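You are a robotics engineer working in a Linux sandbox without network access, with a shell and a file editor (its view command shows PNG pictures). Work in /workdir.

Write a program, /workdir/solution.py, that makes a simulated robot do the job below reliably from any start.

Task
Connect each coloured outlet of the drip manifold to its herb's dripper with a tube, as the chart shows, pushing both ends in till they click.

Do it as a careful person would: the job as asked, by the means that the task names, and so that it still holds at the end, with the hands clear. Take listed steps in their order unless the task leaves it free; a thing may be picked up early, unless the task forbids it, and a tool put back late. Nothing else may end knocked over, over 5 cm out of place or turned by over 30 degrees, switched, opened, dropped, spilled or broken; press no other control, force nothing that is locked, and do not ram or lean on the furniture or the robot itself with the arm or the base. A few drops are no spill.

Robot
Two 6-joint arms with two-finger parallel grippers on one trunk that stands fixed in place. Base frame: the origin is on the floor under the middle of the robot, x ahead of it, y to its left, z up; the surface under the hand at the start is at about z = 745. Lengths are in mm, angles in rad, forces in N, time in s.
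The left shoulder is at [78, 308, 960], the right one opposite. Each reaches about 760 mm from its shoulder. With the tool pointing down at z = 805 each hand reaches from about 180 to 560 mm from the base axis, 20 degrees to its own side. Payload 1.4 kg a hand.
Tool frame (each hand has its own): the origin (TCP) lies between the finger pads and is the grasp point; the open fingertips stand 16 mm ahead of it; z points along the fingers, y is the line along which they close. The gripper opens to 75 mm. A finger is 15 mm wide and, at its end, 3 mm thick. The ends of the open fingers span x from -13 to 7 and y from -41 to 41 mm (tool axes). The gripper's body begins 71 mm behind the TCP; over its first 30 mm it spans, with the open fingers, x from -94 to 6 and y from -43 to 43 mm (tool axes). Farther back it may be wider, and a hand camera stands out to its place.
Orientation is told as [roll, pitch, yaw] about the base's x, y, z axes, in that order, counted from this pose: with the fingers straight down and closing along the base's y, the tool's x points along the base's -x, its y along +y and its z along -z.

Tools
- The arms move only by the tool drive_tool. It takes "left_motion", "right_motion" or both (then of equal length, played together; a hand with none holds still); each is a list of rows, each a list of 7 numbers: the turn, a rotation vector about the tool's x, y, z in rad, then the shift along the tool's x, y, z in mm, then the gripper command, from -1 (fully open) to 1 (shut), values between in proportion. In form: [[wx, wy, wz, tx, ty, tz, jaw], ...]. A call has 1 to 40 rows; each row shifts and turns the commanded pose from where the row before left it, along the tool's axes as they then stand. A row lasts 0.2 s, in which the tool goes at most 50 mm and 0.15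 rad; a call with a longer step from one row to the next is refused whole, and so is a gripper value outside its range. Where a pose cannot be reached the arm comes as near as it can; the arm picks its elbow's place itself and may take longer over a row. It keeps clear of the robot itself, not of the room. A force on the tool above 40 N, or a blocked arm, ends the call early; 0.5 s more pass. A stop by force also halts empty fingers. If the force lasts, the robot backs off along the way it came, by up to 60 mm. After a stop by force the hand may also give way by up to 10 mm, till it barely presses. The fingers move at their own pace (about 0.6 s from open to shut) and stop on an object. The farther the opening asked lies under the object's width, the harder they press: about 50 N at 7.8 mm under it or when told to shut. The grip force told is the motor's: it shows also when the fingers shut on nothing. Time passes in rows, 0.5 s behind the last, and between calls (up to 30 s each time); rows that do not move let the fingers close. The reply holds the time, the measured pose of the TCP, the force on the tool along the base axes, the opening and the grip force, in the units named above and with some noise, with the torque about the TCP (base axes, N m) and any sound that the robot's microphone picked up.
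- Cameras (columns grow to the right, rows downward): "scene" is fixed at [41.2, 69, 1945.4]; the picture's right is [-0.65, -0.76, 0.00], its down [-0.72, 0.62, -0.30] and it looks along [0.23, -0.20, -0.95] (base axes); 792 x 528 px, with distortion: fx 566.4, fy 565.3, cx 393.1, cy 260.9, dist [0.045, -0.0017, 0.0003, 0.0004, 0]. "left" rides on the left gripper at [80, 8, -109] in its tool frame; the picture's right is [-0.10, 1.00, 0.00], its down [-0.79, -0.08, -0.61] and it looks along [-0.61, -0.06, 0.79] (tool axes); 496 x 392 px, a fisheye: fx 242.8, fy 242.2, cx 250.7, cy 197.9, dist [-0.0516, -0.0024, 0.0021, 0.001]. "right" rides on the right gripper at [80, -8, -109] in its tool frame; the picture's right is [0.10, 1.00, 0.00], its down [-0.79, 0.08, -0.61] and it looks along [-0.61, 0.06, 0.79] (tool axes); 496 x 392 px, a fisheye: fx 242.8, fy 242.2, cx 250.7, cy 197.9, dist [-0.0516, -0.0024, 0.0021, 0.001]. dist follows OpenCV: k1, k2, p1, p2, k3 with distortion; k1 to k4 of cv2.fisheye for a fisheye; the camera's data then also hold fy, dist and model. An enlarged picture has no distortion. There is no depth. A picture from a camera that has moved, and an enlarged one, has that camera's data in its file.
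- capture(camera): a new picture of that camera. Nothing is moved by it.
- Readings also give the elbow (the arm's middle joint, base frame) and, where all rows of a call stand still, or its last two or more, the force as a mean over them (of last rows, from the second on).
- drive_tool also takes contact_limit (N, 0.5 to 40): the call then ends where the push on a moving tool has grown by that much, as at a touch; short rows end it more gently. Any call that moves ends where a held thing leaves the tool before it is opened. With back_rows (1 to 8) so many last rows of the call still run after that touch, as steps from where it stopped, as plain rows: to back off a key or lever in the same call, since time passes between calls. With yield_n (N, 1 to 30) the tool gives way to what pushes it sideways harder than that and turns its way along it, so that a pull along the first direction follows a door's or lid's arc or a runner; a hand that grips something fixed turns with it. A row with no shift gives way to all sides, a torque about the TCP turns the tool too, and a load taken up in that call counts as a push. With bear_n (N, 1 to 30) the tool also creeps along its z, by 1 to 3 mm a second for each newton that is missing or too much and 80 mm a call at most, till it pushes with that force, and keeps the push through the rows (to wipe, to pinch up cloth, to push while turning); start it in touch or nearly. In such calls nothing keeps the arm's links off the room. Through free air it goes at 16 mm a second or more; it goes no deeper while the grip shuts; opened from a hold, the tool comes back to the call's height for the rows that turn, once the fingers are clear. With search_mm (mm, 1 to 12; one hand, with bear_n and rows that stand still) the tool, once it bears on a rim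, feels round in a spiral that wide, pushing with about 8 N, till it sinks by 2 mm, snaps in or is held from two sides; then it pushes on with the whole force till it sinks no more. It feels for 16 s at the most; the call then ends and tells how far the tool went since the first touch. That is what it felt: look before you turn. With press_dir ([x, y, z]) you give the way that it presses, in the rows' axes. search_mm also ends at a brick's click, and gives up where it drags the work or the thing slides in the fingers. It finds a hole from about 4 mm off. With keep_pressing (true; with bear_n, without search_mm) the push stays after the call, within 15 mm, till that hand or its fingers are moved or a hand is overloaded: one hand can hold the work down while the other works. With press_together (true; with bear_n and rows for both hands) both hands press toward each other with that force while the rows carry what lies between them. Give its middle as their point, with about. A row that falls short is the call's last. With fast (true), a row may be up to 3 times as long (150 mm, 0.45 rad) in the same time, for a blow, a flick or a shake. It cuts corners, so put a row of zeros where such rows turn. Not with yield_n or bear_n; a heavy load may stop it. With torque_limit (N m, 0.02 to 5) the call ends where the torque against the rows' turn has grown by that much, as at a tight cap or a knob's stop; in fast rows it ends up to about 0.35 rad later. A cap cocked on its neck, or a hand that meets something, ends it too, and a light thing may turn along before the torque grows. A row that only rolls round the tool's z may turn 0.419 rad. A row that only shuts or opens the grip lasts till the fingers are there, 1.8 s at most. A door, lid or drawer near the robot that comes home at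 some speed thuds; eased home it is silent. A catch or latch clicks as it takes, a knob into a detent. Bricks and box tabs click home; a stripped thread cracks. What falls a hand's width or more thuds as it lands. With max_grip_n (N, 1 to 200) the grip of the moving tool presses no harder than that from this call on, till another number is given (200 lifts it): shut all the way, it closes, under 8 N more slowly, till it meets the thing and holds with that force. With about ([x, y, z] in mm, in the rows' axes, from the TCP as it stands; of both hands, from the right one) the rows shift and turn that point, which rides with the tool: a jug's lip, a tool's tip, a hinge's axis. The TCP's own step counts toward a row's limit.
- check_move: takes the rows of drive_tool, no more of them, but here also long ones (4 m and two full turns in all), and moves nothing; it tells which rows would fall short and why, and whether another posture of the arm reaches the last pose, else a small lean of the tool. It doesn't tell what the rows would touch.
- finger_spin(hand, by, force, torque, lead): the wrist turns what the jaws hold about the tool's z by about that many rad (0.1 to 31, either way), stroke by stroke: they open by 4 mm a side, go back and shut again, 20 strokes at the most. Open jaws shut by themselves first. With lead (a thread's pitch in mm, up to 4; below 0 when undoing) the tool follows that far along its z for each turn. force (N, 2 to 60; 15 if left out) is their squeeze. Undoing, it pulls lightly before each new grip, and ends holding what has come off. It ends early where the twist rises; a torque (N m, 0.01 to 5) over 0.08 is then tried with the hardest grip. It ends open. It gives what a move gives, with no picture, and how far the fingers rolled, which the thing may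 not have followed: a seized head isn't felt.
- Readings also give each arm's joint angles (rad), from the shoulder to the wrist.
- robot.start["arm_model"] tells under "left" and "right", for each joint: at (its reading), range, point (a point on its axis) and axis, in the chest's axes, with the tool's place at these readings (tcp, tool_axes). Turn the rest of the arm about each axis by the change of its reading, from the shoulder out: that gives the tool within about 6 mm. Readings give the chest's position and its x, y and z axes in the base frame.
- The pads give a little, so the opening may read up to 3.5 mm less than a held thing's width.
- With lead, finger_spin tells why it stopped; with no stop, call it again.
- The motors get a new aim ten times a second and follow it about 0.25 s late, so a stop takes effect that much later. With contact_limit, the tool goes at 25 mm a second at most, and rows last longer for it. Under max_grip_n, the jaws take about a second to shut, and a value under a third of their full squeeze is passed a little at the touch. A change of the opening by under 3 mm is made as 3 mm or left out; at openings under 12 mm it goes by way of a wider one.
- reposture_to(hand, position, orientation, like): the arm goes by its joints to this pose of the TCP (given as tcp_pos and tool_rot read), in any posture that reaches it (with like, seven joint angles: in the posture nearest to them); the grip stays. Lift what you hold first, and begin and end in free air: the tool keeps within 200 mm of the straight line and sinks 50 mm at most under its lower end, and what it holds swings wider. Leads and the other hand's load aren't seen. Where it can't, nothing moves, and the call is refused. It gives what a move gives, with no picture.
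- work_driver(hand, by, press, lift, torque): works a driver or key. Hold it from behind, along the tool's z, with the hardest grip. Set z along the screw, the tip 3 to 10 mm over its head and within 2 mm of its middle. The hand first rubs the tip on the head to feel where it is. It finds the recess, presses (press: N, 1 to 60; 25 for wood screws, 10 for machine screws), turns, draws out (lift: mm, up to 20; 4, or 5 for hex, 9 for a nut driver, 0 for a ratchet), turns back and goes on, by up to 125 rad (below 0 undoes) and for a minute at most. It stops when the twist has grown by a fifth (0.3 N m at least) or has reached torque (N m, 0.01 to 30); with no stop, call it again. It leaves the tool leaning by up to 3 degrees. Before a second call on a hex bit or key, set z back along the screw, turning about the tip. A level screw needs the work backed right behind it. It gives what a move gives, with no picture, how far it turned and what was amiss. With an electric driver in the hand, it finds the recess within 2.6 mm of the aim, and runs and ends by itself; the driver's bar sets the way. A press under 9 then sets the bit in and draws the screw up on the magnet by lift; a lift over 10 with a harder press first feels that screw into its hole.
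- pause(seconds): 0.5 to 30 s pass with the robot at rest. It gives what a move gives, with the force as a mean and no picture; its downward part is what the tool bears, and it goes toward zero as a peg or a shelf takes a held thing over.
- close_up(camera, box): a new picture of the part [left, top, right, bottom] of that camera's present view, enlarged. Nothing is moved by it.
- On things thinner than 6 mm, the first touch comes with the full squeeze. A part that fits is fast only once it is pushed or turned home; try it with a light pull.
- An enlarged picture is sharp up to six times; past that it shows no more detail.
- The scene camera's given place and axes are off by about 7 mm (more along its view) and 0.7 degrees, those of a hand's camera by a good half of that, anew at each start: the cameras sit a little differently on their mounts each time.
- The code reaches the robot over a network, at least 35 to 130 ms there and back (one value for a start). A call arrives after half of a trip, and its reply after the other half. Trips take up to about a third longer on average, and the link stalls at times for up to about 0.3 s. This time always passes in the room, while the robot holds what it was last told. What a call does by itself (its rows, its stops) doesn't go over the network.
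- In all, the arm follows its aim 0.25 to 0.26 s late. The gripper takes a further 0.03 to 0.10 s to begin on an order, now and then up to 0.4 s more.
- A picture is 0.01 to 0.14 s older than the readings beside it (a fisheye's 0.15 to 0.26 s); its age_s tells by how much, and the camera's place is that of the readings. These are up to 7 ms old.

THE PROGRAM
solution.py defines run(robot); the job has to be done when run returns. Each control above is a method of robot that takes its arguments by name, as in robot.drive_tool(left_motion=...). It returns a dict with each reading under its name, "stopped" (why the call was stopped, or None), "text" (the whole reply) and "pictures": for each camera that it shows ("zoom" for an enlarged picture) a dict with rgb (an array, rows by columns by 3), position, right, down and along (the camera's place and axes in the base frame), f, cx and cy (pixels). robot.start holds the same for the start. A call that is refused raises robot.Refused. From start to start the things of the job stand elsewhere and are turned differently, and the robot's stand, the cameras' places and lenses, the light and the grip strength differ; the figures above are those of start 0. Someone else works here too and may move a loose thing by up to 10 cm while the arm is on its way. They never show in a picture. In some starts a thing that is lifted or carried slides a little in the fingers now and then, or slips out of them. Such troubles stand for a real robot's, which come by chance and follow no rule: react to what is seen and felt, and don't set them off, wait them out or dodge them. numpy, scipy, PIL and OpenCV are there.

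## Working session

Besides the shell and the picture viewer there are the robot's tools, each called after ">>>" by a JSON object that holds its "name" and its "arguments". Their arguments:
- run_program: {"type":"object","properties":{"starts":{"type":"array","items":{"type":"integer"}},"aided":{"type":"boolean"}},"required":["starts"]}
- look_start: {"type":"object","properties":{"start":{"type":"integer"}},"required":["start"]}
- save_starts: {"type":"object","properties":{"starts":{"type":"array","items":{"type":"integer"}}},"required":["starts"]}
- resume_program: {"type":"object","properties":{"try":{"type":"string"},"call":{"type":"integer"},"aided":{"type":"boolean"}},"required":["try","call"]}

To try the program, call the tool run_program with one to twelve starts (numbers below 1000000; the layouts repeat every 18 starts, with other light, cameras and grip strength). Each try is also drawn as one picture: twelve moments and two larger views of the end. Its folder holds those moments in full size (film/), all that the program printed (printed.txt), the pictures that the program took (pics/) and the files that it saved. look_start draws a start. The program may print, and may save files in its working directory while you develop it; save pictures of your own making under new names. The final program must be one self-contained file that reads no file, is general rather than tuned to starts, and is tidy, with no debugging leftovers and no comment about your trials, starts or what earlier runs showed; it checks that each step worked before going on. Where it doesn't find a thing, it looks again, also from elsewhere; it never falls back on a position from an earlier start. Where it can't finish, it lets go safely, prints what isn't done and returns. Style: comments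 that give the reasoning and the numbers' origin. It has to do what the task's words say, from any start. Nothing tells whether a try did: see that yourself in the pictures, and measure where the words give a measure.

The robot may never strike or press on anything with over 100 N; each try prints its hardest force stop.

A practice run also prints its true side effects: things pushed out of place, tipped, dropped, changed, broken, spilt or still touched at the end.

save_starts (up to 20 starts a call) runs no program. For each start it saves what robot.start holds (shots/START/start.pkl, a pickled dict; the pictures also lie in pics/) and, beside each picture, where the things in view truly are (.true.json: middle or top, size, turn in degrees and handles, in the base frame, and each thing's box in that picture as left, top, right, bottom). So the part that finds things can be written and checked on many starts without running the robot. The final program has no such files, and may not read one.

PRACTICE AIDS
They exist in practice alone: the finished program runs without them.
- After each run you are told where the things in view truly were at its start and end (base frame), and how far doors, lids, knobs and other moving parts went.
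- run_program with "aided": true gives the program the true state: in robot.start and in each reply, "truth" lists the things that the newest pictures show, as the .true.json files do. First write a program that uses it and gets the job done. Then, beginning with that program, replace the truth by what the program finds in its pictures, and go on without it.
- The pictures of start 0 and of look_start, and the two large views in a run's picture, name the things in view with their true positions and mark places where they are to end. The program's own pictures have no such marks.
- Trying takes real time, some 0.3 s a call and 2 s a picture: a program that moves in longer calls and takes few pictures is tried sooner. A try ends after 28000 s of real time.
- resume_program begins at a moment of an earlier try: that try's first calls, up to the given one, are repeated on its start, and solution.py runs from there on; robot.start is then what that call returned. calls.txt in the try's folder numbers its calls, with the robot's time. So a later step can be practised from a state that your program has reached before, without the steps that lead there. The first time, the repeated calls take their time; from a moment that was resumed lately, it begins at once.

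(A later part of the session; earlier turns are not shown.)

```bash
cd /workdir; cat src/j_plug.py
```

```text
# ---------------------------------------------------------------- plugging

# Turning a connector takes a push of about 0.4 times the grip, and up to 3 N more against the tube. At a push as
# high as the grip it slides out instead, so the grip must not be too light.
LIGHT_GRIP, FIRST_PUSH, MOST_PUSH = 10, 3., 10.5
WATCH = False  #dbg


class Plugging(Handling):
    """Pivoting a held connector, pushing it home, and pulling one out again."""

    def __init__(self, robot):
        super().__init__(robot)
        self.pair = None       # the outlet and the dripper that are being connected
        self.stand = None      # where the held connector has been carried

    def see_both(self, arm, socket, top, guesses=None):
        """Looks at the held connector and the socket in one picture, so that the camera's errors cancel. Returns
        the socket's top."""
        view = self.see_held(arm, guesses or [self.held], top)
        guess, best = Pose(self.rig.t + top - self.rig(SOCKETS[socket]), self.rig.R), (0.35, top)
        for doubt in (1.5, 4.):
            reaches = np.array([1.7 * doubt, doubt, 1.2, 0.8, 0.5]) * view.pixels_per_mm(top)
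            rig, quality, _ = fit_edges([view], rig_outline([socket], arm.hides()), guess, top,
                                        spread([doubt, doubt, doubt / 2], 0.2), reaches)
            best = max(best, (quality, rig(SOCKETS[socket])), key=lambda fit: fit[0])
            if quality > 0.65:
                break
        quality, top = best; note('both', view, conn=arm.pose @ self.held, rig=Pose(self.rig.t + top - self.rig(SOCKETS[socket]), self.rig.R), tool=arm.pose, w=arm.width); print(f'     socket q {quality:.2f}', top - self.rig(SOCKETS[socket]), 'tip', tool_axes(azimuth_of(-arm.pose.R[:, 0])).T @ ((arm.pose @ self.held)(TIP) - top) * [-1, 1, -1])  #dbg
        return best[1]

    def find_top(self, arm, socket):
        """The top of the socket that the hand has come to: first by the whole rig, then from close by."""
        view = arm.look()
        rig = arm.sight_rig(view) or self.rig
        note('rig', view, rig=rig)  #dbg
        return self.see_both(arm, socket, rig(SOCKETS[socket]))

    def carry(self, arm, stand, goal, first):
        """Brings the held connector to the goal at a socket; first is where the tube's other end is plugged, if so.

        An arch may have sagged over the socket, so a plugged tube's end comes in from the far side and sweeps it back.
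        """
        was, self.stand, self.attempt = self.stand, stand, goal
        say(f'  carry {stand.socket} yaw {wrap(stand.yaw) / DEG:.0f} az {wrap(stand.azimuth) / DEG:.0f} lean {lean_of(goal.R) / DEG:.0f} n={self.robot.n}', '' if first is None else f'need {tube_needed(self.room, first, *stand[:2]):.0f}')  #dbg
        if was and was.socket == stand.socket and np.all(np.abs(wrap(np.subtract(was, stand)[1:])) < [25 * DEG, 8 * DEG]):
            arm.move(goal, speed=15)
        elif first is None:
            self.lower_toward(arm, goal, stand.azimuth, 300)
        else:
            spare = np.clip(255 - tube_needed(self.room, first, stand.socket, stand.yaw), 0, 45)
            sides = [goal] + [Pose(goal.t + spare * heading(a) + 10 * UP, goal.R) for a in np.arange(0, 360, 45) * DEG]
            clear = chord_distance(self.rig.inverse()([pose.t for pose in sides]), self.room.arches)
            costs = np.maximum(110 - clear, 0) / 25 + [norm(pose.t - goal.t) / 150 for pose in sides]
            self.swing(arm, first, cheapest(zip(costs, sides), lambda pose: self.room.cost(arm, pose, HELD_WIDTH))[1] or goal)
            arm.move(goal, speed=15)
        self.robot.film()  #dbg

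    # ------------------------------------------------------------ setting the connector upright

    def pivot(self, arm, top, lean, wanted, depth):
        """Turns the connector between the pads toward the wanted slant. Returns the socket's top and the last push.

        With a light grip, the spigot's tip is held against the socket's side, at least depth mm under its top, while
        the hand swings over it. The pads' friction is unknown, so the push grows by what each step has fallen short.
        """
        held, way = self.held, np.sign(slant_of(self.held) - wanted)
        ahead, R = way * heading(self.stand.yaw), tool_axes(self.stand.yaw, lean)
        hinge, lever = held([0, 0, -overhang_of(held)]), overhang_of(held) + SPIGOT_LENGTH
        rest = top + ahead * (SOCKET_SIZES[self.stand.socket][0] + 1.5)

        def at_tilt(tilt):      # while the connector leans, its face leaves room for the tip to lie deeper
            deep = depth + np.interp(tilt / DEG, [-10, 35], [0, 3])
            return rest - deep * UP + lever * (np.sin(tilt) * ahead + np.cos(tilt) * UP)

        tilt, last = way * (slant_of(held) - lean), max(way * (wanted - lean) - 4 * DEG, -18 * DEG)      # it springs back
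        start = Pose(at_tilt(tilt) + 4 * ahead - R @ hinge, R)
        arm.move(raised(start, 14), speed=15)
        arm.settle(start, 1.8, speed=8)
        arm.grip(JAW_SHUT, max_grip_n=LIGHT_GRIP)
        push, drift = FIRST_PUSH, np.zeros(3)
        for _ in range(12):
            aim = at_tilt(max(tilt - 14 * DEG, last))
            aim[2] = (aim + at_tilt(tilt))[2] / 2      # a hand that rose ahead of the turn would lift the tip over the rim
            arm.move(Pose(aim - drift - R @ hinge, R), speed=6, force=-push * ahead, at=hinge)
            short = (arm.pose(hinge) - aim) @ ahead
            tilt = np.arcsin(np.clip((arm.pose(hinge) - rest) @ ahead / lever, -1, 1))
            drift = np.clip(drift + 0.6 * (arm.pose(hinge) - at_tilt(tilt)), -5, 5)
            print(f'  pivot push {push:.1f} short {short:.1f} tilt {tilt / DEG:.0f}/{last / DEG:.0f} off', (arm.pose(hinge) - at_tilt(tilt)) @ tool_axes(self.stand.yaw) * [-1, 1, -1], f'give {arm.give(ahead, hinge):.1f}', self.robot.grip)  #dbg
            if WATCH: self.watch(arm, top)  #dbg
            if tilt < last + 3 * DEG or push >= MOST_PUSH:      # a harder push only shifts the connector in the pads
                break
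            push = float(np.clip(push + short / arm.give(ahead, hinge), 0, MOST_PUSH))
        arm.grip(JAW_SHUT, max_grip_n=200)
        arm.move(Pose(arm.pose.t + 3 * ahead, R), Pose(arm.pose.t + 3 * ahead + 14 * UP, R), speed=10, free=False)
        turned = [held_as(lean + way * (tilt + more * DEG)) for more in (4, 18)]
        turned = [Pose(hinge + overhang_of(held) * guess.z, guess.R) for guess in turned]
        return self.see_both(arm, self.stand.socket, top, turned + [held] if push > 1.5 else [held] + turned), push

    def straighten(self, arm, stations, first, wanted, suits):
        """Takes the connector to the best of these stations and pivots it there till its slant suits."""
        _, stand, lean = best_pivoting(self.room, arm, stations, slant_of(self.held), wanted)
        if stand is None:
            raise Trouble('there is no socket to pivot the connector at')
        R, way = tool_axes(stand.yaw, lean), np.sign(slant_of(self.held) - wanted)
        beside = self.rig(SOCKETS[stand.socket]) + 18 * way * heading(stand.yaw) + 14 * UP
        self.carry(arm, stand, Pose(beside - R @ self.held(TIP), R), first)
        top, depth, aim = self.find_top(arm, stand.socket), 5.5, wanted
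        for done in range(3):
            before = slant_of(self.held)
            top, push = self.pivot(arm, top, lean, aim, depth)
            if suits(slant_of(self.held), 2 + 1.5 * done):
                return
            unmoved = abs(slant_of(self.held) - before) < 5 * DEG
            depth += 1.5 * (unmoved and push < 2)      # the tip has passed over the socket
            aim = wanted + np.clip(wanted - slant_of(self.held), -5 * DEG, 5 * DEG) * (1 + unmoved)      # the pads give at first
            lean = best_pivoting(self.room, arm, [(0, stand)], slant_of(self.held), wanted)[2]
            if lean is None or not holds_well(self.held, 3.5) or (unmoved and push >= MOST_PUSH):
                break
        raise Trouble('the connector does not turn in the fingers')

    # ------------------------------------------------------------ pushing it home

    def touch(self, arm, point):
        """Sets the tip down at this point, and only then lets it push lightly: in free air, the push's lead would
        take it aside."""
        arm.settle(plug_pose(point, self.stand.yaw, self.held, 3.), 1., speed=10)
        down = plug_pose(point, self.stand.yaw, self.held, -4.)
        arm.move(down, down, down, speed=4, force=-UP * 6., at=self.held(TIP))

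    def top_at_level(self, arm, top, level):
        """The socket's top by a new picture, given its height, or None if the picture does not bear that out.

        A picture tells little along its line of sight; here the height tells that.
        """
        before, seen = self.held, self.see_both(arm, self.stand.socket, top)
        ray = unit(top - self.room.calibration.camera(arm, arm.q).t)
        own_ray = arm.pose.R.T @ ray
        self.held = Pose(self.held.t - own_ray * ((self.held(TIP) - before(TIP)) @ own_ray), self.held.R)
        tip = (arm.pose @ self.held)(TIP)
        found = seen + ray * (level + (tip - arm.pose(before(TIP)))[2] - seen[2]) / ray[2]
        print('  touch: top-tip', (found - tip) @ tool_axes(self.stand.yaw) * [-1, 1, -1], 'moved', found - top, self.robot.near(tip))  #dbg
        return found if norm(found - tip) < 11 and norm(found - top) < 9 else None

    def enter(self, arm, top, clicks):
        """Sets the spigot into the hole, where it sinks by 4 mm before the seal holds it back.

        The tip first touches the flat top beside the hole. That gives the height to tell the sinking by.
        """
        tip, level, yaw = self.held(TIP), None, self.stand.yaw
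        sunk = lambda: level - arm.pose(tip)[2]
        for turn in range(8):
            beside = level is None
            self.touch(arm, top + beside * 6 * heading(yaw + (-1) ** turn * np.pi / 2))
            level = arm.pose(tip)[2] if beside else max(level, arm.pose(tip)[2] - 0.5)
            for stirred in (False, True):
                print(f'  entry drop {sunk():.1f}', self.robot.near(arm.pose(tip)))  #dbg
                if arm.clicks > clicks or 2.5 < sunk() < 7:
                    return
                found = self.top_at_level(arm, top, level + arm.pose.R[2] @ (self.held(TIP) - tip))
                top = top if found is None else found
                miss = (top - (arm.pose @ self.held)(TIP)) * [1, 1, 0]
                if found is None or beside or norm(miss) > 3.5:
                    break
                if stirred and norm(miss) < 2 and sunk() > 0.7 + 0.3 * norm(miss):
                    return
                if not stirred:      # friction holds the tip on the hole's edge unless the push leans toward the hole
                    leans = azimuth_of(miss) + np.array([0, 60, 120, 180, 240, 300, 0]) * DEG
                    arm.stir(plug_pose(top, yaw, self.held, -2.), [2.5 * heading(a) - 4 * UP for a in leans] + [-6 * UP], tip)
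            arm.move(raised(arm.pose, 15 if found is None else 5), speed=10, free=False)
            if found is None or sunk() > 7 or (beside and abs(miss @ heading(yaw + np.pi / 2)) < 3):
                top, level = self.see_both(arm, self.stand.socket, top), None
            self.check_hold()
        raise Trouble('the spigot does not find the hole')

    def check_hold(self):
        """The hand's lean was chosen for the connector's slant, so that must not have changed."""
        if not holds_well(self.held, 3.5) or abs(slant_of(self.held) - lean_of(self.attempt.R)) > 10 * DEG:
            raise Trouble('the connector has moved in the fingers')

    def plug(self, arm):
        """From a little above the socket to the click; then the hand lets go and backs off."""
        top, clicks = self.find_top(arm, self.stand.socket), arm.clicks
        self.check_hold()
        arm.move(plug_pose(top, self.stand.yaw, self.held, 7.), speed=15)
        top = self.see_both(arm, self.stand.socket, top)
        self.check_hold()
        self.enter(arm, top, clicks)
        entered, tip = arm.pose, self.held(TIP)
        with contextlib.suppress(Trouble):      # the click's jolt may set off the force stop
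            for force in PUSHES:
                if arm.clicks == clicks:
                    arm.move(plug_pose(arm.pose(tip), self.stand.yaw, self.held, 0.), speed=10, force=-UP * force, at=tip)
                    print('  press', force, arm.force, self.robot.near(arm.pose.t))  #dbg
        if arm.clicks > clicks:
            self.room.tubes[self.pair].add(self.stand.socket)
        # Before the fingers open, the push is taken off; the connector has gone in by 6 mm at most.
        arm.move(raised(entered, max(arm.pose.t[2] - entered.t[2], -6)), speed=12, force=-UP * 1., at=tip)
        if arm.clicks == clicks:
            raise Trouble('the connector does not click')
        self.see_both(arm, self.stand.socket, top); say(f'  plugged {self.stand.socket} n={self.robot.n} t={self.robot.t}')  #dbg
        self.room.failures, self.attempt = [], None
        self.let_go(arm)

    def install(self, arm, stands, first=None):
        """Sets the held connector upright and plugs it in one of these stands. As long as it sits well in the hand,
        a failure is met with another station or yaw."""
        stations = loose_stations(self.room, arm) if first is None else tethered_stations(self.room, first)
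        stands = with_laying_reach(self.room, arm, stands) if first is None else stands
        self.stand = None
        for tries_left in range(4)[::-1]:
            try:
                least, stand, wanted = best_plugging(self.room, arm, stands)
                if stand is None:
                    raise Trouble('the socket cannot be reached')

                def suits(slant, leeway):      # each pivot kinks the tube a little and shifts the connector in the pads
                    leeway += 3 * (abs(slant - wanted) < 8 * DEG)
                    return slant < MOST_SLANT and best_plugging(self.room, arm, stands, slant)[0] < least + leeway

                if not suits(slant_of(self.held), 2):
                    self.straighten(arm, [(cost + 0.4, station) for cost, station in stations]
                                    + [(0 if first is None else 0.5, stand)], first, wanted, suits)
                staying = [(cost + 0.3 * (stand != self.stand), stand) for cost, stand in stands]
                stand = best_plugging(self.room, arm, staying, slant_of(self.held))[1]
                self.carry(arm, stand, plug_pose(self.rig(SOCKETS[stand.socket]), stand.yaw, self.held, 16.), first)
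                return self.plug(arm)
            except Trouble as trouble:
                say('  AGAIN', trouble, self.robot.n); self.robot.film()  #dbg
                if not tries_left or not self.attempt or self.stand.socket in self.room.filled or arm.width < 9:
                    raise
            self.note_failure()
            arm.grip(JAW_SHUT, max_grip_n=200)
            self.lift(arm, 35)
            self.see_held(arm, [self.held])
            if not holds_well(self.held, 3.5) or slant_of(self.held) > 100 * DEG:
                raise Trouble('the connector has slid in the fingers')

    def unplug(self, arm, stand, slant):
        """Pulls the connector out of a socket, with a pull that grows till it comes.

        Open fingers gather the connector's own tube, but near an arch they may gather that as well.
        """
        others = [ends for ends in self.room.arches if stand.socket not in ends]
        crowded = chord_distance(SOCKETS[stand.socket], others)[0] < 100
        held, arm.jaw = held_as(slant), jaw_for(26 if crowded else 40)
        self.attempt = plug_pose(self.rig(SOCKETS[stand.socket]), stand.yaw, held)
        self.travel(arm, raised(self.attempt, 50))
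        pose = plug_pose((arm.sight_rig(arm.look()) or self.rig)(SOCKETS[stand.socket]), stand.yaw, held)
        arm.settle(pose, 1.5, speed=10)
        arm.grip(JAW_SHUT, max_grip_n=200)
        view = self.see_held(arm, [held])
        if not holds_well(self.held, 2.) or abs(arm.width - HELD_WIDTH) > 2:
            raise Trouble('the fingers get no good hold')
        if crowded and len(self.room.failures) < 3 and is_overlaid(view, arm.pose @ self.held):
            raise Trouble('another tube runs between the fingers')
        pose, pops = arm.pose, arm.pops
        try:
            for force in (8., *PUSHES):
                if arm.pops == pops and arm.pose.t[2] < pose.t[2] + 0.3 * force + 8:
                    arm.move(raised(pose, 4), speed=10, force=UP * force, at=self.held(TIP))
        finally:
            if arm.pops > pops or arm.pose.t[2] > pose.t[2] + 18:
                self.room.empty(stand.socket)
            arm.pops = pops      # this one was meant
        if stand.socket in self.room.filled:
            arm.move(pose, speed=10, free=False)
            self.let_go(arm)
            raise Trouble('the connector does not come out')
        arm.move(raised(pose, 35), speed=15, free=False)
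        self.see_held(arm, [self.held])
```

```bash
cd /workdir; cat src/f_arm.py src/z_dbg.py
```

```text
# ---------------------------------------------------------------- calibration

class Calibration:
    """Kalman filter for where the rig stands and for what each arm's readings miss.

    The readings come from the motors, so each joint has an unknown offset, the shoulder sags with reach, and the
    camera sits a little off its mount. Every picture of the rig tells the camera's true pose and so improves these.
    """
    PER_ARM = 13

    def __init__(self, rig):
        self.state = np.r_[rig.t, azimuth_of(rig.R[:, 0]), np.zeros(2 * self.PER_ARM)]
        # Doubts as the data sheet gives them: scene camera about 20 mm at the table, tool 2 to 6 degrees over six
        # joints, camera mount 4 mm and 0.4 degrees.
        arm = np.r_[[1.6 * DEG] * 6, [3.5] * 3, [0.4 * DEG] * 3, 0.15 * DEG]
        self.cover = np.diag(np.r_[15, 15, 1, 1.5 * DEG, arm, arm] ** 2)

    def own(self, hand):
        first = 4 + self.PER_ARM * HANDS.index(hand)
        return np.arange(first, first + self.PER_ARM)

    def rig(self, state=None):
        state = self.state if state is None else state
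        return Pose(state[:3], rot(UP * state[3]))

    def offsets(self, hand, q, state=None):
        own = (self.state if state is None else state)[self.own(hand)]
        reach = UPPER_ARM * np.sin(q[1]) + FOREARM * np.sin(q[1] + q[2])
        return own[:6] + np.eye(6)[1] * (own[12] + 0.1 * DEG) * (reach - 300) / 100

    def camera(self, arm, q, state=None):
        own = (self.state if state is None else state)[self.own(arm.hand)]
        tool = Pose(*arm.kin.pose(q + self.offsets(arm.hand, q, state)))
        return tool @ arm.mount.nudged(own[6:12], arm.mount.t)

    def mismatch(self, arm, q, seen, state):
        """The nudge about the camera that takes its modelled pose in the rig's frame to the seen one."""
        model = self.rig(state).inverse() @ self.camera(arm, q, state)
        return np.r_[seen.t - model.t, rotvec(seen.R @ model.R.T)]

    def rates(self, arm, q, seen, state):
        now, rates = self.mismatch(arm, q, seen, state), np.zeros((6, len(state)))
        for i in np.r_[0:4, self.own(arm.hand)]:
            rates[:, i] = (now - self.mismatch(arm, q, seen, state + 1e-4 * np.eye(len(state))[i])) / 1e-4
        return now, rates

    def doubt(self, arm):
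        """How far off (mm, degrees) the camera's present pose relative to the rig may be."""
        _, rates = self.rates(arm, arm.q, self.rig().inverse() @ self.camera(arm, arm.q), self.state)
        variance = np.diag(rates @ self.cover @ rates.T)
        return np.sqrt(variance[:3].max()) + 1.5, np.sqrt(variance[3:].max()) / DEG + 0.4

    def learn(self, arm, seen, information):
        """Takes in one sighting of the camera's pose in the rig's frame; an implausible one is refused."""
        # Play in the gears leaves about 1 mm and 0.25 degrees that no offset explains.
        noise = np.linalg.inv(spread(1., 0.25)) + np.linalg.inv(information + spread(30, 10))
        state = self.state
        for _ in range(3):
            miss, rates = self.rates(arm, arm.q, seen, state)
            miss = miss + rates @ (state - self.state)
            weight = np.linalg.inv(rates @ self.cover @ rates.T + noise)
            gain = self.cover @ rates.T @ weight
            state = self.state + gain @ miss
        if miss @ weight @ miss > 40:
            return False
        self.state, self.cover = state, self.cover - gain @ rates @ self.cover
        return True


# ---------------------------------------------------------------- moving an arm

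# Both measured from command against reading: how far friction holds a joint behind its command, and the torque
# (N mm) that a joint gives for each radian by which the command leads it.
FRICTION_LAG = np.array([0.1, 0.25, 0.22, 0.18, 0.2, 0.14]) * DEG
STIFFNESS = np.array([80., 80., 80., 12., 10., 10.]) * 1000
JAW_OPEN, JAW_SHUT = -1., 1.
PARKED = np.array([-1.45, -0.25, 1.75, 1.45, np.pi / 2, 0.])      # folded, hand high, turned out to its own side
FINGER_FRONT, FINGER_TIP = 5., 16.5          # the fingers' side toward the camera (x) and their ends (z)


class Trouble(Exception):
    """A step did not work; the caller decides whether to try again."""


def jaw_for(opening):
    return 1 - 2 * opening / 75


def finger_thickness(z):
    return np.interp(z, [-55, -42, -10, 16], [27, 24, 10, 3])


class Arm:
    """One arm and its camera. Poses given to it and told by it are true ones, by the calibration."""

    def __init__(self, robot, hand):
        self.robot, self.hand, self.kin = robot, hand, Kinematics(robot.start, hand)
        self.calibration, self.jaw, self.droop, self.clicks, self.pops = None, JAW_OPEN, np.zeros(6), 0, 0
        self.take_readings(robot.start)
        self.aim, self.aim_known = self.read, True
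        self.lens = View(robot.start['pictures'][hand])
        self.mount = self.read.inverse() @ Pose(self.lens.position, self.lens.axes)

    def take_readings(self, reply):
        tool = Rotation.from_euler('xyz', reply[self.hand + '_tool_rot']).as_matrix() @ tool_axes(0.)
        self.read = Pose(reply[self.hand + '_tcp_pos'], tool)
        q = self.kin.joints(self.read.t, self.read.R)
        self.q = np.array(reply[self.hand + '_joint angles'])[JOINTS] if q is None else q
        self.width, self.force = reply[self.hand + '_gripper_width'], np.array(reply[self.hand + '_wrist_force'])
        self.clicks += any(sound in str(reply.get('heard', '')) for sound in ('snap', 'click'))
        self.pops += 'pop' in str(reply.get('heard', ''))

    @property
    def pose(self):
        return Pose(*self.kin.pose(self.q + self.calibration.offsets(self.hand, self.q)))

    def joints_for(self, pose):
        """The readings at which the tool truly has this pose, or None."""
        q = self.kin.joints(pose.t, pose.R)
        return None if q is None else q - self.calibration.offsets(self.hand, q)

    def margin(self, pose):
        q = self.joints_for(pose)
        return -1. if q is None else self.kin.margin(q)

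    def bracing(self, q, force, at):
        """How far each joint's command has to lead so that the point at (tool axes) pushes with this force.

        The wrist is several times softer than the shoulder, so a command that merely lies deeper would push askew.
        """
        tcp, R, points, axes = self.kin.chain(q)
        return (axes * np.cross(tcp + R @ at - points, force)).sum(1) / STIFFNESS

    def give(self, direction, at):
        """How many mm the point at gives way for each newton in this direction."""
        return float(self.bracing(self.q, direction, at) ** 2 @ STIFFNESS)

    def rows(self, path):
        steps = [a.inverse() @ b for a, b in zip([self.aim] + path, path)]
        return [[float(x) for x in (*rotvec(s.R), *s.t, self.jaw)] for s in steps]

    def drive(self, path, **options):
        """Runs through these commanded poses, or raises Trouble if the arm is stopped or falls short.

        The rows are steps, so the robot's commanded pose has to be kept track of. After a stop it goes on from where
        the tool is; after falling short, it does so in position or in turn, whichever was missed.
        """
        for first in range(0, len(path), 40):
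            part = path[first:first + 40]
            try:
                reply = self.robot.drive_tool(**{self.hand + '_motion': self.rows(part)}, **options)
            except self.robot.Refused as refusal:
                raise Trouble(f'a move was refused: {refusal}')
            self.take_readings(reply)
            self.aim, short = part[-1], re.search(r'short by ([\d.]+) mm', reply['text'])
            if reply['stopped'] or (short and float(short[1]) > 0):
                self.aim, self.aim_known = self.read, False
                raise Trouble(reply['stopped'] or 'the arm fell short')
            if short:
                self.aim, self.aim_known = Pose(self.aim.t, self.read.R), False

    def path_through(self, stations, speed):
        """Commanded poses, at most speed mm apart, with the joints turning evenly from one station to the next."""
        first, path = self.kin.joints(self.aim.t, self.aim.R), []
        first = self.q if first is None else first
        for last in stations:
            at = lambda s: Pose(*self.kin.pose(first + s * (last - first)))
            probe = [at(s) for s in np.linspace(0, 1, 9)]
            steps = [a.inverse() @ b for a, b in zip(probe, probe[1:])]
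            count = int(8.4 * max(max(norm(s.t) / speed, norm(rotvec(s.R)) / 0.14) for s in steps)) + 1
            path += [at(s) for s in np.arange(1, count + 1) / count]
            first = last
        return path + path[-1:]      # the last row lets the arm come to rest

    def move(self, *poses, speed=45., force=None, at=None, free=True):
        """Goes through these poses to the last, where it pushes with force, if that is given.

        Each joint is led by its friction lag. After a move through free air, what it still missed corrects the droop;
        only in part, since every move also has a random error of about 0.8 mm.
        """
        targets = [self.joints_for(pose) for pose in poses]
        if targets[-1] is None or self.kin.margin(targets[-1]) < -0.08:
            raise Trouble('a pose is out of reach')
        targets = [q for q in targets if q is not None]
        way = targets[-1] - ([self.q] + targets)[-2]
        lead = np.sign(way) * FRICTION_LAG * (np.abs(way) > 0.06 * DEG)
        if force is not None:
            lead = lead + self.bracing(targets[-1], force, at)
        commands = [self.within_limits(q) for q in targets[:-1] + [targets[-1] + lead]]
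        self.drive(self.path_through(commands, speed))
        if free and force is None and self.aim_known:
            droop = self.droop + np.clip(0.4 * (targets[-1] - self.q), -0.6 * DEG, 0.6 * DEG)
            self.droop = np.clip(droop, -DEG, DEG)      # more than that is an error in the tracked command
            self.aim = Pose(*self.kin.pose(commands[-1] - droop + self.droop))
        elif free and force is None:
            self.aim, self.aim_known = Pose(*self.kin.pose(self.q + lead + self.droop)), True

    def stir(self, pose, forces, at):
        """Stays in this pose, in touch with something, while the point at pushes with one force after the other."""
        q = self.joints_for(pose)
        self.drive(self.path_through([self.within_limits(q + self.bracing(q, force, at)) for force in forces], 8.))

    def within_limits(self, q):
        return np.clip(q + self.droop, self.kin.low + 0.005, self.kin.high - 0.005)

    def settle(self, pose, within, speed=20.):
        for _ in range(3):
            self.move(pose, speed=speed)
            if norm(self.pose.t - pose.t) < within:
                break

    def grip(self, jaw, **options):
        self.jaw = jaw
        self.drive([self.aim], **options)

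    def true_view(self, picture):
        view = View(picture)
        told = Pose(*self.kin.pose(self.q)) @ self.mount
        true = self.calibration.camera(self, self.q) @ told.inverse() @ Pose(view.position, view.axes)
        view.position, view.axes = true.t, true.R
        return view

    def look(self):
        return self.true_view(self.robot.capture(camera=self.hand)['pictures'][self.hand])

    def look_closely(self, points, border):
        """An enlarged picture of these points with border mm around them."""
        camera = self.calibration.camera(self, self.q)
        self.lens.position, self.lens.axes = camera.t, camera.R
        box = self.lens.box_around(points, border)
        return self.true_view(self.robot.close_up(camera=self.hand, box=box)['pictures']['zoom'])

    def sight_rig(self, view):
        """Finds the rig in this picture and learns from it. Returns the rig's pose in the picture's frame, or None."""
        found = locate_rig(view, self.calibration.rig(), *self.calibration.doubt(self), hidden=self.hides())
        if found is None:
            return None
        rig, _, information = found
        seen = rig.inverse() @ Pose(view.position, view.axes)
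        if not self.calibration.learn(self, seen, information):
            return None
        camera = self.calibration.camera(self, self.q)
        view.position, view.axes = camera.t, camera.R
        return camera @ seen.inverse()

    def hides(self):
        """A test of which points this hand's own fingers or body hide from its camera."""
        to_tool, half = self.pose.inverse(), self.width / 2

        def hidden(view, points):
            eye = to_tool(view.position)
            rays = to_tool(points) - eye
            share = (FINGER_FRONT - eye[0]) / np.minimum(rays[..., 0], -1e-6)      # where a ray passes the fingers
            y, z = np.abs(eye[1] + share * rays[..., 1]), eye[2] + share * rays[..., 2]
            return (z < -55) | ((z < FINGER_TIP) & (y > half - 0.5) & (y < half + finger_thickness(z)))
        return hidden

import pickle, time as _time
np.set_printoptions(precision=1, suppress=True, linewidth=200)
LOG = []; NOTES = []; TEXT = []; SNAPS = {}
import builtins
def print(*a): TEXT.append(' '.join(map(str, a)))
def say(*a):
    print(*a)
    if any(k in str(a[0]) for k in ('TROUBLE','AGAIN','RELAY','MOVE','recover','END','POP','READ')): builtins.print(*a)
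class Enough(Exception): pass
class Spy:
    def __init__(s, robot, pics=False):
        s._r = robot; s.start = robot.start; s.Refused = robot.Refused; s._pics = pics; s.truth = []; s.n = 0; s.t = 0; s.box = None; s.grip = None; s.troubles = 0; s.job = None
        LOG.append(('start', {}, dict(robot.start)))
    def __getattr__(s, name):
        def f(**k):
            if s.job is not None: SNAPS[s.n] = pickle.dumps(snap(s.job))
            r = getattr(s._r, name)(**k); s.n += 1; s.t = r.get('time', s.t)
            if 'truth' in r: s.truth = r['truth']
            if 'left_gripper_force' in r: s.grip = (r['left_gripper_force'], r['right_gripper_force'])
            LOG.append((name, k, {a: b for a, b in r.items() if s._pics or a != 'pictures'}))
            odd = [f'{a}={b}' for a, b in r.items() if (a == 'stopped' and b) or not (a.startswith(('left_', 'right_', 'chest')) or a in ('stopped', 'text', 'pictures', 'time', 'truth') or 'allow a turn' in a)]
            odd = [o for o in odd if not o.startswith(('taken', 'stopped in row', 'stops so far')) and 'times; it has' not in o]
            if odd and name != 'check_move': print('     #', s.n, str(odd)[:260])
            return r
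        return f
    def film(s):
        if s.box: note('scene', View(s.close_up(camera='scene', box=s.box)['pictures']['zoom']))
    def hanging(s, arm):
        if not s.truth: return
        s.capture(camera='scene'); R=tool_axes(azimuth_of(-arm.pose.R[:,0]))
        print('  hanging', [((np.array(t['centre'])-arm.pose.t)@R*[-1,1,-1]).round().tolist()+[t['centre'][2]] for t in s.truth if 'conn' in t['name'] and 60<norm((np.array(t['centre'])-arm.pose.t)[:2])<260 and abs(t['centre'][2]-752)>1.5 and t['centre'][2] not in (807,855)])
    def trouble(s):
        s.troubles += 1
        if s.troubles > MAX_TROUBLES: raise Enough()
    def near(s, p):
        c = [t for t in s.truth if 'conn' in t['name']]
        if not c: return None
        t = min(c, key=lambda t: norm(np.array(t['centre']) - p)); return t['centre'], t.get('yaw'), t.get('tilt')
def note(tag, view, **k):
    d = dict(view.__dict__); d.pop('soft'); d['rgb'] = cv2.imencode('.png', view.rgb)[1]
    NOTES.append((tag, len(LOG) - 1, d, {a: ((b.t, b.R) if isinstance(b, Pose) else [(c.t, c.R) for c in b] if a == 'conns' else b) for a, b in k.items()}))
def save_log():
    open('dbg.txt', 'w').write('\n'.join(TEXT))
    pickle.dump(LOG, open('log.pkl', 'wb')); pickle.dump(NOTES, open('notes.pkl', 'wb')); pickle.dump(SNAPS, open('snaps.pkl', 'wb'))

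def plain(x):
    if isinstance(x, Pose): return ('#Pose', x.t, x.R)
    if isinstance(x, Stand): return ('#Stand', *x)
    if isinstance(x, Arm): return ('#Arm', x.hand)
    if isinstance(x, list): return [plain(a) for a in x]
    if isinstance(x, dict): return {k: plain(a) for k, a in x.items()}
    return x
def unplain(x, J):
    if isinstance(x, tuple) and x and isinstance(x[0], str) and x[0][0] == '#':
        return Pose(*x[1:]) if x[0] == '#Pose' else Stand(*x[1:]) if x[0] == '#Stand' else J.arms[HANDS.index(x[1])]
    if isinstance(x, list): return [unplain(a, J) for a in x]
    if isinstance(x, dict): return {k: unplain(a, J) for k, a in x.items()}
    return x
def snap(J):
    own = lambda o, *but: plain({k: v for k, v in o.__dict__.items() if k not in but})
    if J.room is None: return None
    return dict(job=own(J, 'robot', 'arms', 'room', 'reading'), arms=[own(a, 'robot', 'kin', 'lens', 'calibration') for a in J.arms],
                room=own(J.room, 'calibration'), cal=own(J.room.calibration), box=J.robot.box, n=J.robot.n)
def restore(robot, start, S):
    for p in start['pictures'].values(): p['rgb'] = np.zeros(p['rgb'], np.uint8)
    robot.start = start; J = Job(robot); J.room = Room(Calibration(Pose(0 * UP)))
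    J.__dict__.update(unplain(S['job'], J)); J.room.__dict__.update(unplain(S['room'], J)); J.room.calibration.__dict__.update(S['cal'])
    for a, d in zip(J.arms, S['arms']): a.__dict__.update(unplain(d, J)); a.calibration = J.room.calibration
    robot.box = S['box']; robot.n = S['n']; robot.job = J; LOG[:] = [('start', {}, {})] * (S['n'] + 1)
    return J

def watch(J, arm, top):
    was = J.held; n = len(TEXT); t = J.see_both(arm, J.stand.socket, top, [was, was.nudged(np.r_[0, 0, 0, 0, -12 * DEG, 0], PINCH)]); del TEXT[n:]
    h = J.held; d = slant_of(h) - slant_of(was); Q = np.array([[np.cos(d), np.sin(d)], [-np.sin(d), np.cos(d)]])
    c = np.linalg.solve(np.eye(2) - Q, h.t[::2] - Q @ was.t[::2]) if abs(d) > 0.02 else np.zeros(2)
    print(f'       -> slant {slant_of(h) / DEG:.1f} lat {h.z[1] / DEG:.1f} over {overhang_of(h):.1f} offset {offset_of(h):.1f} centre', c, 'tip', tool_axes(J.stand.yaw).T @ ((arm.pose @ h)(TIP) - t) * [-1, 1, -1], f'lean {lean_of(arm.pose.R) / DEG:.1f}', J.robot.near(arm.pose.t))
Job.watch = watch
```

```bash
cd /workdir; cat src/k_job.py
```

```text
# ---------------------------------------------------------------- the job

# Places to look for loose tubes, in the rig's frame: beside its ends first, then all around it.
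BESIDE = [(-10, 335), (-10, -335)]
ELSEWHERE = [(20, -110), (20, 110), (200, 400), (200, -400), (0, 520), (0, -520), (150, 110), (150, -110)]
MOST_SETBACKS = 14      # for one tube; then the others go first


# Poses to see the rig from, for the left hand and mirrored for the right: x, y and z in the rig's frame, yaw and lean.
SURVEY = [(50, 130, 185, 0, 22), (20, 170, 130, -100, 10), (70, -60, 175, 50, 30), (0, 150, 120, 0, -25), (20, 100, 140, 80, 20)]


class Survey(Plugging):
    """Finds the rig, calibrates the arms on it and reads the chart."""

    def __init__(self, robot):
        super().__init__(robot)
        self.reading = Reading()

    def scene(self, points=None):
        """The fixed camera's picture, enlarged to these points if they are given."""
        view = View(self.robot.capture(camera='scene')['pictures']['scene'])
        if points is None:
            return view
        return View(self.robot.close_up(camera='scene', box=view.box_around(points, 40))['pictures']['zoom'])

    def overviews(self):
        """Pictures of the whole table: the fixed camera's, and if that has not done, the hands'."""
        yield self.scene()
        for arm, side in zip(self.arms, (1, -1)):
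            self.travel(arm, Pose([330, side * 200, CLEAR_HEIGHT + 30], tool_axes(-side * 20 * DEG, 20 * DEG)))
            yield View(self.robot.capture(camera=arm.hand)['pictures'][arm.hand])

    def sight_from(self, arm, x, y, z, yaw, lean):
        """Looks at the rig from this pose, or from as much farther to its own side as the arm needs. Returns the
        picture and the rig's pose in it; either may be None."""
        side = 1 if arm.hand == 'left' else -1
        poses = (Pose(self.rig([x, side * (y + out), z]), tool_axes(side * yaw * DEG, lean * DEG)) for out in range(0, 400, 25))
        pose = next((pose for pose in poses if self.room.cost(arm, pose, 75.) < 0.5), None)
        if pose is None:
            return None, None
        self.travel(arm, pose, TABLE + 200)
        view = arm.look()
        rig = arm.sight_rig(view)
        note('survey', view, rig=rig)  #dbg
        if rig:
            self.reading.see_outlets(view, rig, arm.hides())
        return view, rig

    def see_labels(self, arm, which):
        view = arm.look_closely(self.rig(LABELS[which]), 45)
        self.reading.see_labels(view, self.rig, arm.hides())
        note('labels', view, rig=self.rig)  #dbg

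    def calibrate(self, arm):
        """Lets a hand see the rig in several postures; the low ones only once a high one has borne out its place."""
        sightings = 0
        for i, pose in enumerate(SURVEY):
            if sightings or pose[2] > 170:
                rig = self.sight_from(arm, *pose)[1]
                sightings += rig is not None
                if rig and i == 0:
                    self.see_labels(arm, slice(0, 4) if arm.hand == 'left' else slice(3, 7))
        return sightings >= 2

    def see_chart(self, view, rig, enlarged, hidden=None):
        """Finds the chart in a picture that shows the rig at this pose, and reads it in enlarged(its corners)."""
        chart, clarity = search_chart(view, rig)
        chart, quality = fit_chart(view, chart, hidden)
        if clarity > 0.4 and quality > 0.6:
            self.room.chart = self.room.chart or rig.inverse() @ chart
            view = enlarged(chart(np.vstack([DOTS, DOTS + NAME_TO * CHART_RIGHT])))
            self.reading.see_chart(view, fit_chart(view, chart, hidden)[0], hidden)

    def survey(self):
        for arm in self.arms:
            arm.drive(arm.path_through([PARKED], 45))
        for attempt, view in enumerate(self.overviews()):
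            rig = search_rig(view)
            self.room = Room(Calibration(rig))
            print('rig', rig.t); self.robot.box = self.robot.box or view.box_around(rig([50, 0, 80]), 400)  #dbg
            for arm in self.arms:
                arm.calibration = self.room.calibration
            if attempt == 0:
                self.see_chart(view, rig, self.scene)
            if all(map(self.calibrate, self.arms)):
                return
        raise Trouble('the manifold is not found')

    def read_chart(self):
        """Which outlet feeds which dripper. While that is in doubt, the hands look at chart and labels from nearer."""
        for y, arm in itertools.product((60, 160, -40), self.arms):
            pairs = self.reading.pairs()
            if pairs:
                return pairs
            view, _ = self.sight_from(arm, 130, y, 290, -10, 68)
            if view:
                self.see_chart(view, self.rig, lambda points: arm.look_closely(points, 30), arm.hides())
            rig = self.sight_from(arm, 30, y, 150, 0, 25)[1]
            for which in (slice(0, 3), slice(2, 5), slice(4, 7)) if rig else ():
                self.see_labels(arm, which)
        raise Trouble('the chart cannot be read')


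class Job(Survey):
    """Connects one tube after the other."""

    def __init__(self, robot):
        super().__init__(robot)
        self.laid = {}            # for a socket, the azimuth in which its tube's free end should lie
        self.spoilt = []          # sockets and azimuths where a free end could not be had
        self.prospects = {}       # for a pair, what it would cost each arm to start its tube
        self.tries = 0            # at the present free end since its tube was laid

    def look_for_loose(self, places):
        """Adds the loose tubes' connectors that are seen about these places."""
        within_reach = lambda point: any(norm((point - arm.kin.base)[:2]) < 540 for arm in self.arms)
        for x, y in places:
            target = self.rig([x, y, 0])
            try:
                arm, view = self.look_at(target, 0., arm=self.arms[int(y < 0)] if abs(y) > 300 else None)
            except Trouble:
                continue
            for connector in self.connectors_in(arm, view, lambda p: within_reach(p) and norm(p - target) < 230):
                if all(norm(middle_of(connector) - middle_of(other)) > 13 for other in self.loose):
                    self.loose.append(connector)
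        print('loose', [(*self.rig.inverse()(c.t).round().astype(int).tolist(), round(azimuth_of(-c.z) / DEG)) for c in self.loose])  #dbg

    # ------------------------------------------------------------ the first end

    def landings(self, room, pair, first):
        """landing_costs, with some more beside other connectors and where it has gone wrong before."""
        costs = landing_costs(room, self.arms, pair, first)
        for i, azimuth in enumerate(AZIMUTHS):
            middle = middle_of(landing(room, first, azimuth))
            costs[i] += tightness(min((norm(middle_of(c) - middle) for c in self.loose), default=np.inf), 0, 45)
        for socket, azimuth in self.spoilt:
            costs += (socket == first) * (0.7 + 1.5 * (np.abs(wrap(AZIMUTHS - azimuth)) < 12 * DEG))
        return costs

    def first_stands(self, room, pair):
        """From a socket in the middle, the free end may land on the rig or under the robot, out of the hands' reach.
        So the first end may also borrow one of the outer drippers for the time being."""
        outer = [socket for socket in room.free_sockets() if abs(SOCKETS[socket, 1]) > 100 and socket >= COUNT]
        return [stand for first in sorted({*pair, *outer})
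                for stand in starting_stands(room, first, self.landings(room, pair, first))]

    def choose_tube(self, pairs, stands):
        """The arm and the loose connector for the first of these pairs, so that the later ones get theirs too.

        Also tells whether that connector has to be moved to a better place first.
        """
        room = self.room
        for pair in pairs:
            if pair == pairs[0] or pair not in self.prospects:
                options = stands if pair == pairs[0] else self.first_stands(room, pair)
                self.prospects[pair] = [starting_cost(room, arm, options) for arm in self.arms]
            room = room.with_tube(pair, *pair)
        taking = np.array([[best_grasp(self.room, arm, c)[0] for c in self.loose] for arm in self.arms])
        sides = np.array([self.rig.inverse()(c.t)[1] for c in self.loose])
        moving = np.where(np.outer([1, -1], sides) > 0, 6., 30.)      # a tube is hardly moved to the other side
        moving += [min(8, *(any_grasp(self.room, arm, c)[0] for arm in self.arms)) if least == np.inf else 2
                   for c, least in zip(self.loose, taking.min(0))]
        starting = np.array([self.prospects[pair] for pair in pairs]).T
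        # The more arches stand, the worse is a long way over them with a hanging tube.
        carrying = np.array([(1 + 0.4 * (len(self.room.arches) + i)) * ((sides - SOCKETS[list(pair), 1].mean()) / 400) ** 2
                             for i, pair in enumerate(pairs)])
        urgency = np.where(np.arange(len(pairs)) == 0, 1.3, 1.)[:, None]      # a tube that lies badly has more room later
        costs = np.minimum(starting[:, :, None] + urgency * np.minimum(taking, moving)[:, None, :] + carrying, 100.)
        chosen = dict(zip(*linear_sum_assignment(costs.min(0) - 100. * (np.arange(len(pairs)) == 0)[:, None])))
        if 0 not in chosen or costs[:, 0, chosen[0]].min() >= 100:
            raise Trouble('no loose tube is within reach')
        which = costs[:, 0, chosen[0]].argmin()
        return self.arms[which], self.loose.pop(chosen[0]), taking[which, chosen[0]] == np.inf

    def start_tube(self, pairs, setbacks):
        """Plugs a loose tube in at one socket of the first pair; one that lies badly is only moved for now."""
        if setbacks or not self.loose:
            self.loose = []
            self.look_for_loose(BESIDE)
            if setbacks % 3 == 2 or len(self.loose) < len(pairs):
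                self.look_for_loose(ELSEWHERE)
        stands = self.first_stands(self.room, pairs[0])
        arm, connector, lies_badly = self.choose_tube(pairs, stands)
        say('TUBE', pairs[0], arm.hand, np.round(self.prospects[pairs[0]], 1), self.rig.inverse()(connector.t), self.robot.n, self.robot.t)  #dbg
        if lies_badly:
            self.move_end(connector)
            self.loose = []
        else:
            self.take(arm, connector)
            self.install_first(arm, stands)

    def install_first(self, arm, stands):
        self.tries = 0
        try:
            self.install(arm, stands)
        finally:
            if self.stand:
                self.laid[self.stand.socket] = self.stand.azimuth + 0.35 * wrap(self.stand.yaw - self.stand.azimuth)

    def move_end(self, connector, first=None, is_meant=None):
        """Takes a connector that lies badly in any way, and puts it down in a better place."""
        arm = min(self.arms, key=lambda arm: any_grasp(self.room, arm, connector)[0])
        say('MOVE', arm.hand, self.robot.n)  #dbg
        self.take(arm, connector, False, is_meant)
        self.put_down(arm, first)

    def put_down(self, arm, first):
        """Lays the held end where it can be taken well; first is where the tube's other end is plugged in, if so."""
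        if first is None:
            bed, pose = best_bed(self.room, arm, self.arms, self.held, self.loose)
        else:
            costs = self.landings(self.room, self.pair, first)
            now = azimuth_of(arm.pose.t - self.rig(SOCKETS[first]))
            costs = (np.roll(costs, 1) + costs + np.roll(costs, -1)) / 3 + np.minimum(laying_costs(self.room, first), 4) \
                + (wrap(AZIMUTHS - now) / (150 * DEG)) ** 2
            beds = [(min(cost, 50), landing(self.room, first, azimuth)) for cost, azimuth in zip(costs, AZIMUTHS)]
            bed, pose = best_release(self.room, arm, self.held, [bed for bed in beds if lands_freely(self.room, bed[1])])
        if pose is None:
            raise Trouble('there is no place to put the tube')
        say('  put down at', self.rig.inverse()(bed.t), round(azimuth_of(-bed.z) / DEG), self.robot.n)  #dbg
        self.attempt = pose
        if first is None:
            self.lower_toward(arm, pose, azimuth_of(-bed.z), 340)
        else:
            self.laid[first] = azimuth_of(bed.z)
            self.swing(arm, first, pose)
        self.attempt = None
        self.let_go(arm)

    # ------------------------------------------------------------ the second end

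    def strangeness(self, first, connector):
        """How little this looks like the free end of the tube at first: under 1 it does, over 3 it cannot be.

        That end lies some 230 mm from the plug and leans on its spigot, and the tube leads from its tail to the plug.
        """
        anchor = self.rig(SOCKETS[first])
        out = (middle_of(connector) - anchor) * [1, 1, 0]
        askew = norm(cross(unit(out), connector.z * [1, 1, 0])) + 2 * max(0., -unit(out) @ connector.z)
        flat = connector.z[2] > -0.2
        among_loose = abs(self.rig.inverse()(connector.t)[1]) > 255
        known = any(norm(middle_of(connector) - middle_of(other)) < 14 for other in self.loose)
        doubt = max(0., 170 - norm(out)) / 120 + 1.5 * askew + 0.3 * flat
        return max(0., norm(connector([0, 0, -60]) - anchor) - 235) / 15 + known * (1 + 2 * flat) \
            + (2 * doubt if flat and among_loose else min(doubt, 2.5))

    def find_free_end(self, first, arm):
        """The other connector of the tube that is plugged in at first, or None."""
        anchor, seen = self.rig(SOCKETS[first]), []
        strangeness = functools.partial(self.strangeness, first)
        for turn, reach, enough in ((0, 1, 1), (0, 0.5, 1.5), (60, 0.9, 1.5), (-60, 0.9, 2), (120, 0.9, 2), (-120, 0.9, 2), (180, 0.9, 3)):
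            azimuth = self.laid[first] + turn * DEG
            target = anchor + reach * SPAN[first >= COUNT] * heading(azimuth)
            try:
                arm, view = self.look_at(np.array([*target[:2], TABLE]), azimuth + np.pi, arm=arm)
                seen += self.connectors_in(arm, view, lambda point: norm((point - anchor)[:2]) < 350)
            except Trouble:
                pass
            print('  candidates', [(round(float(strangeness(c)), 1), *self.rig.inverse()(c.t).round().astype(int).tolist()) for c in seen])  #dbg
            if min(map(strangeness, seen), default=enough) < enough:
                return min(seen, key=strangeness)
        return None

    def finish_tube(self, first):
        """Takes the free end of the tube that is plugged in at first and plugs it in. An end that lies badly is moved;
        where that cannot be done or things keep failing, the tube is pulled out and laid anew."""
        self.tries += 1
        onward = onward_costs(self.room, self.arms, self.pair, first)
        if self.tries % 5 == 0 or all(second is None for _, second in onward.values()):
            return self.lay_again(first)
        cost = lambda arm, c: best_grasp(self.room, arm, c)[0] + onward[arm][0]
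        expected = landing(self.room, first, self.laid[first])
        connector = self.find_free_end(first, min(self.arms, key=lambda arm: min(cost(arm, expected), 9 + onward[arm][0])))
        if connector is None:
            return self.lay_again(first)
        arm = min(self.arms, key=lambda arm: cost(arm, connector))
        d = connector.t - self.rig(SOCKETS[first]); say(' E2', arm.hand, self.robot.n, 'landed', round(norm(d[:2])), 'err', round(wrap(azimuth_of(d) - self.laid[first]) / DEG), 'tilt', round(tilt_of(connector) / DEG), 'askew', round(wrap(azimuth_of(connector.z) - azimuth_of(d)) / DEG), 'cost', round(cost(arm, connector), 1))  #dbg
        self.laid[first] = azimuth_of(connector.t - self.rig(SOCKETS[first]))
        is_meant = lambda c: self.strangeness(first, c) < 3
        if cost(arm, connector) < np.inf:
            self.take(arm, connector, is_meant=is_meant)
            return self.install(arm, tethered_stands(self.room, first, onward[arm][1]), first)
        if self.tries % 5 > 2 or min(any_grasp(self.room, arm, connector)[0] for arm in self.arms) > 5:
            return self.lay_again(first)
        self.spoilt.append((first, self.laid[first]))
        self.move_end(connector, first, is_meant)

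    def lay_again(self, first):
        self.spoilt.append((first, self.laid[first]))
        room = self.room.with_tube(self.pair)
        stands, holds = self.first_stands(room, self.pair), pulling_stands(room, first, self.laid[first])
        pulls = {arm: best_plugging(room, arm, holds) for arm in self.arms}
        cost, arm = cheapest([(pulls[arm][0], arm) for arm in self.arms], lambda arm: min(starting_cost(room, arm, stands), 50))
        if arm is None:
            raise Trouble('the tube cannot be pulled out')
        say('RELAY', arm.hand, cost, self.robot.n)  #dbg
        self.unplug(arm, *pulls[arm][1:])
        self.install_first(arm, stands)

    def shift_end(self, kept, borrowed):
        """Moves the end that is in a borrowed socket to its own."""
        cost, arm, stand, slant = best_shift(self.room, self.arms, self.pair, kept, borrowed)
        if cost == np.inf:
            raise Trouble('the tube cannot be pulled out')
        say(f'SHIFT {arm.hand} {borrowed} cost {cost:.1f} yaw {wrap(stand.yaw) / DEG:.0f} az {wrap(stand.azimuth) / DEG:.0f} slant {slant / DEG:.0f}', self.robot.n)  #dbg
        self.laid[kept] = stand.azimuth + np.pi
        self.unplug(arm, stand, slant)
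        self.install(arm, tethered_stands(self.room, kept, partner(self.pair, kept)), kept)

    # ------------------------------------------------------------ all of it

    def recover(self):
        """After a step that failed: whatever the hand still holds is put down, and the hand goes up.

        A loose tube is let go on the table only: dropped, it might end on the floor. Where the way up is barred, the
        camera has caught under an arch, and the hand backs out toward its palm's side.
        """
        arm = self.working
        self.note_failure()
        for tries in range(5 if arm else 0):
            try:
                if tries:
                    arm.move(Pose(arm.pose.t - 25 * tries * unit(arm.pose.R[:, 0] * [1, 1, 0]), arm.pose.R), speed=15, free=False)
                if self.held and arm.width > 1.5 and not self.grips_plug(arm) and tries < 2:
                    arm.grip(JAW_SHUT, max_grip_n=200 if arm.width > 9 else 25)
                    self.lift(arm, 30)
                    self.put_down(arm, min(self.room.tubes[self.pair], default=None))
                else:
                    self.let_go(arm)
                return arm.move(self.above(arm, arm.pose, CLEAR_HEIGHT), speed=25)
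            except Trouble as trouble:
                say('  recover:', trouble, self.robot.n)  #dbg
                self.note_failure()

    def grips_plug(self, arm):
        return any(norm(arm.pose(PINCH) - self.rig(SOCKETS[i]) - OVERHANG * UP) < 15 for i in self.room.filled)

    def inspect(self):
        """Looks whether the plugs are in their sockets. One that two pictures fail to show counts as come out."""
        for arm in self.arms:
            arm.pops = 0
        misses = dict.fromkeys(self.room.filled, 0)
        for yaw, y in itertools.product(np.array([0, 40, -40]) * DEG, (110, -110)):
            doubtful = [i for i, count in misses.items() if count < 2 and SOCKETS[i, 1] * y >= 0]
            if not doubtful:
                continue
            arm, _ = self.look_at(self.rig([50, y, 70]), yaw, 330.)
            view = arm.look_closely(self.rig(SOCKETS[doubtful]), 45)
            note('inspect', view, rig=self.rig)  #dbg
            for i in doubtful:
                body = self.rig(SOCKETS[i] + np.array([[a, b, z] for a in (-4, 4) for b in (-4, 4) for z in (8, 14, 20)]))
                shown = body[view.shows(body) & ~arm.hides()(view, body)]
                teal = np.mean(coolness(view.sample(view.project(shown))) > 0.5) if len(shown) > 8 else None
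                print('  inspect', i, teal)  #dbg
                if teal is not None and teal > 0.2:
                    del misses[i]
                elif teal is not None:
                    misses[i] += 1
        for ends, i in itertools.product(self.room.tubes.values(), misses):
            if i in ends and misses[i] >= 2:
                say('POP', i, self.robot.n)  #dbg
                ends.remove(i)
                self.laid.update({other: azimuth_of(self.rig.R @ (SOCKETS[i] - SOCKETS[other])) for other in ends})

    def connect_all(self):
        """On each side the tubes go from the inner drippers outward, so that the hand always has a free side and outer
        drippers to borrow. One that is half done comes before all."""
        outward = lambda pair: (SOCKETS[pair[1], 1] >= 0, abs(SOCKETS[pair[1], 1]))
        pairs, tubes = sorted(self.room.tubes, key=outward), self.room.tubes
        setbacks, inspected = dict.fromkeys(pairs, 0), False
        is_blocked = lambda pair: self.room.filled & set(pair) - tubes[pair]
        progress = lambda: sum(len(ends) + len(ends & set(pair)) for pair, ends in tubes.items())
        while True:
            waiting = [pair for pair in pairs
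                       if not self.room.is_joined(pair) and not is_blocked(pair) and setbacks[pair] < MOST_SETBACKS]
            if not waiting and inspected:
                return
            self.pair = max(waiting, key=lambda pair: len(tubes[pair]), default=self.pair)
            ends, before, inspected = sorted(tubes[self.pair], key=lambda end: end not in self.pair), progress(), not waiting
            try:
                if not waiting or any(arm.pops for arm in self.arms):
                    self.inspect()
                elif len(ends) == 2:
                    self.shift_end(*ends)
                elif ends:
                    self.finish_tube(*ends)
                else:
                    self.start_tube(waiting, setbacks[self.pair])
            except Trouble as trouble:
                say('TROUBLE', trouble, self.robot.n); self.robot.film(); self.robot.trouble()  #dbg
                self.recover()
            setbacks[self.pair] += progress() <= before

    def clear_hands(self):
        """The hand that worked last lets go and returns to its side; the other is there already."""
        for _ in range(2):
            try:
                return self.working and self.park(self.working)
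            except Trouble:
                self.recover()


def run(robot):
    job = Job(robot)
    robot.job = job  #dbg
    try:
        job.survey()
        job.room.tubes = {pair: set() for pair in job.read_chart()}
        job.connect_all()
        for outlet, dripper in job.room.tubes:
            if not job.room.is_joined((outlet, dripper)):
                print(f'Not done: the tube from outlet {outlet + 1} to dripper {dripper - COUNT + 1}, counted from the left.')
    except Trouble as trouble:
        print(f'Not done: no tube is connected, because {trouble}.')
    job.clear_hands()
```

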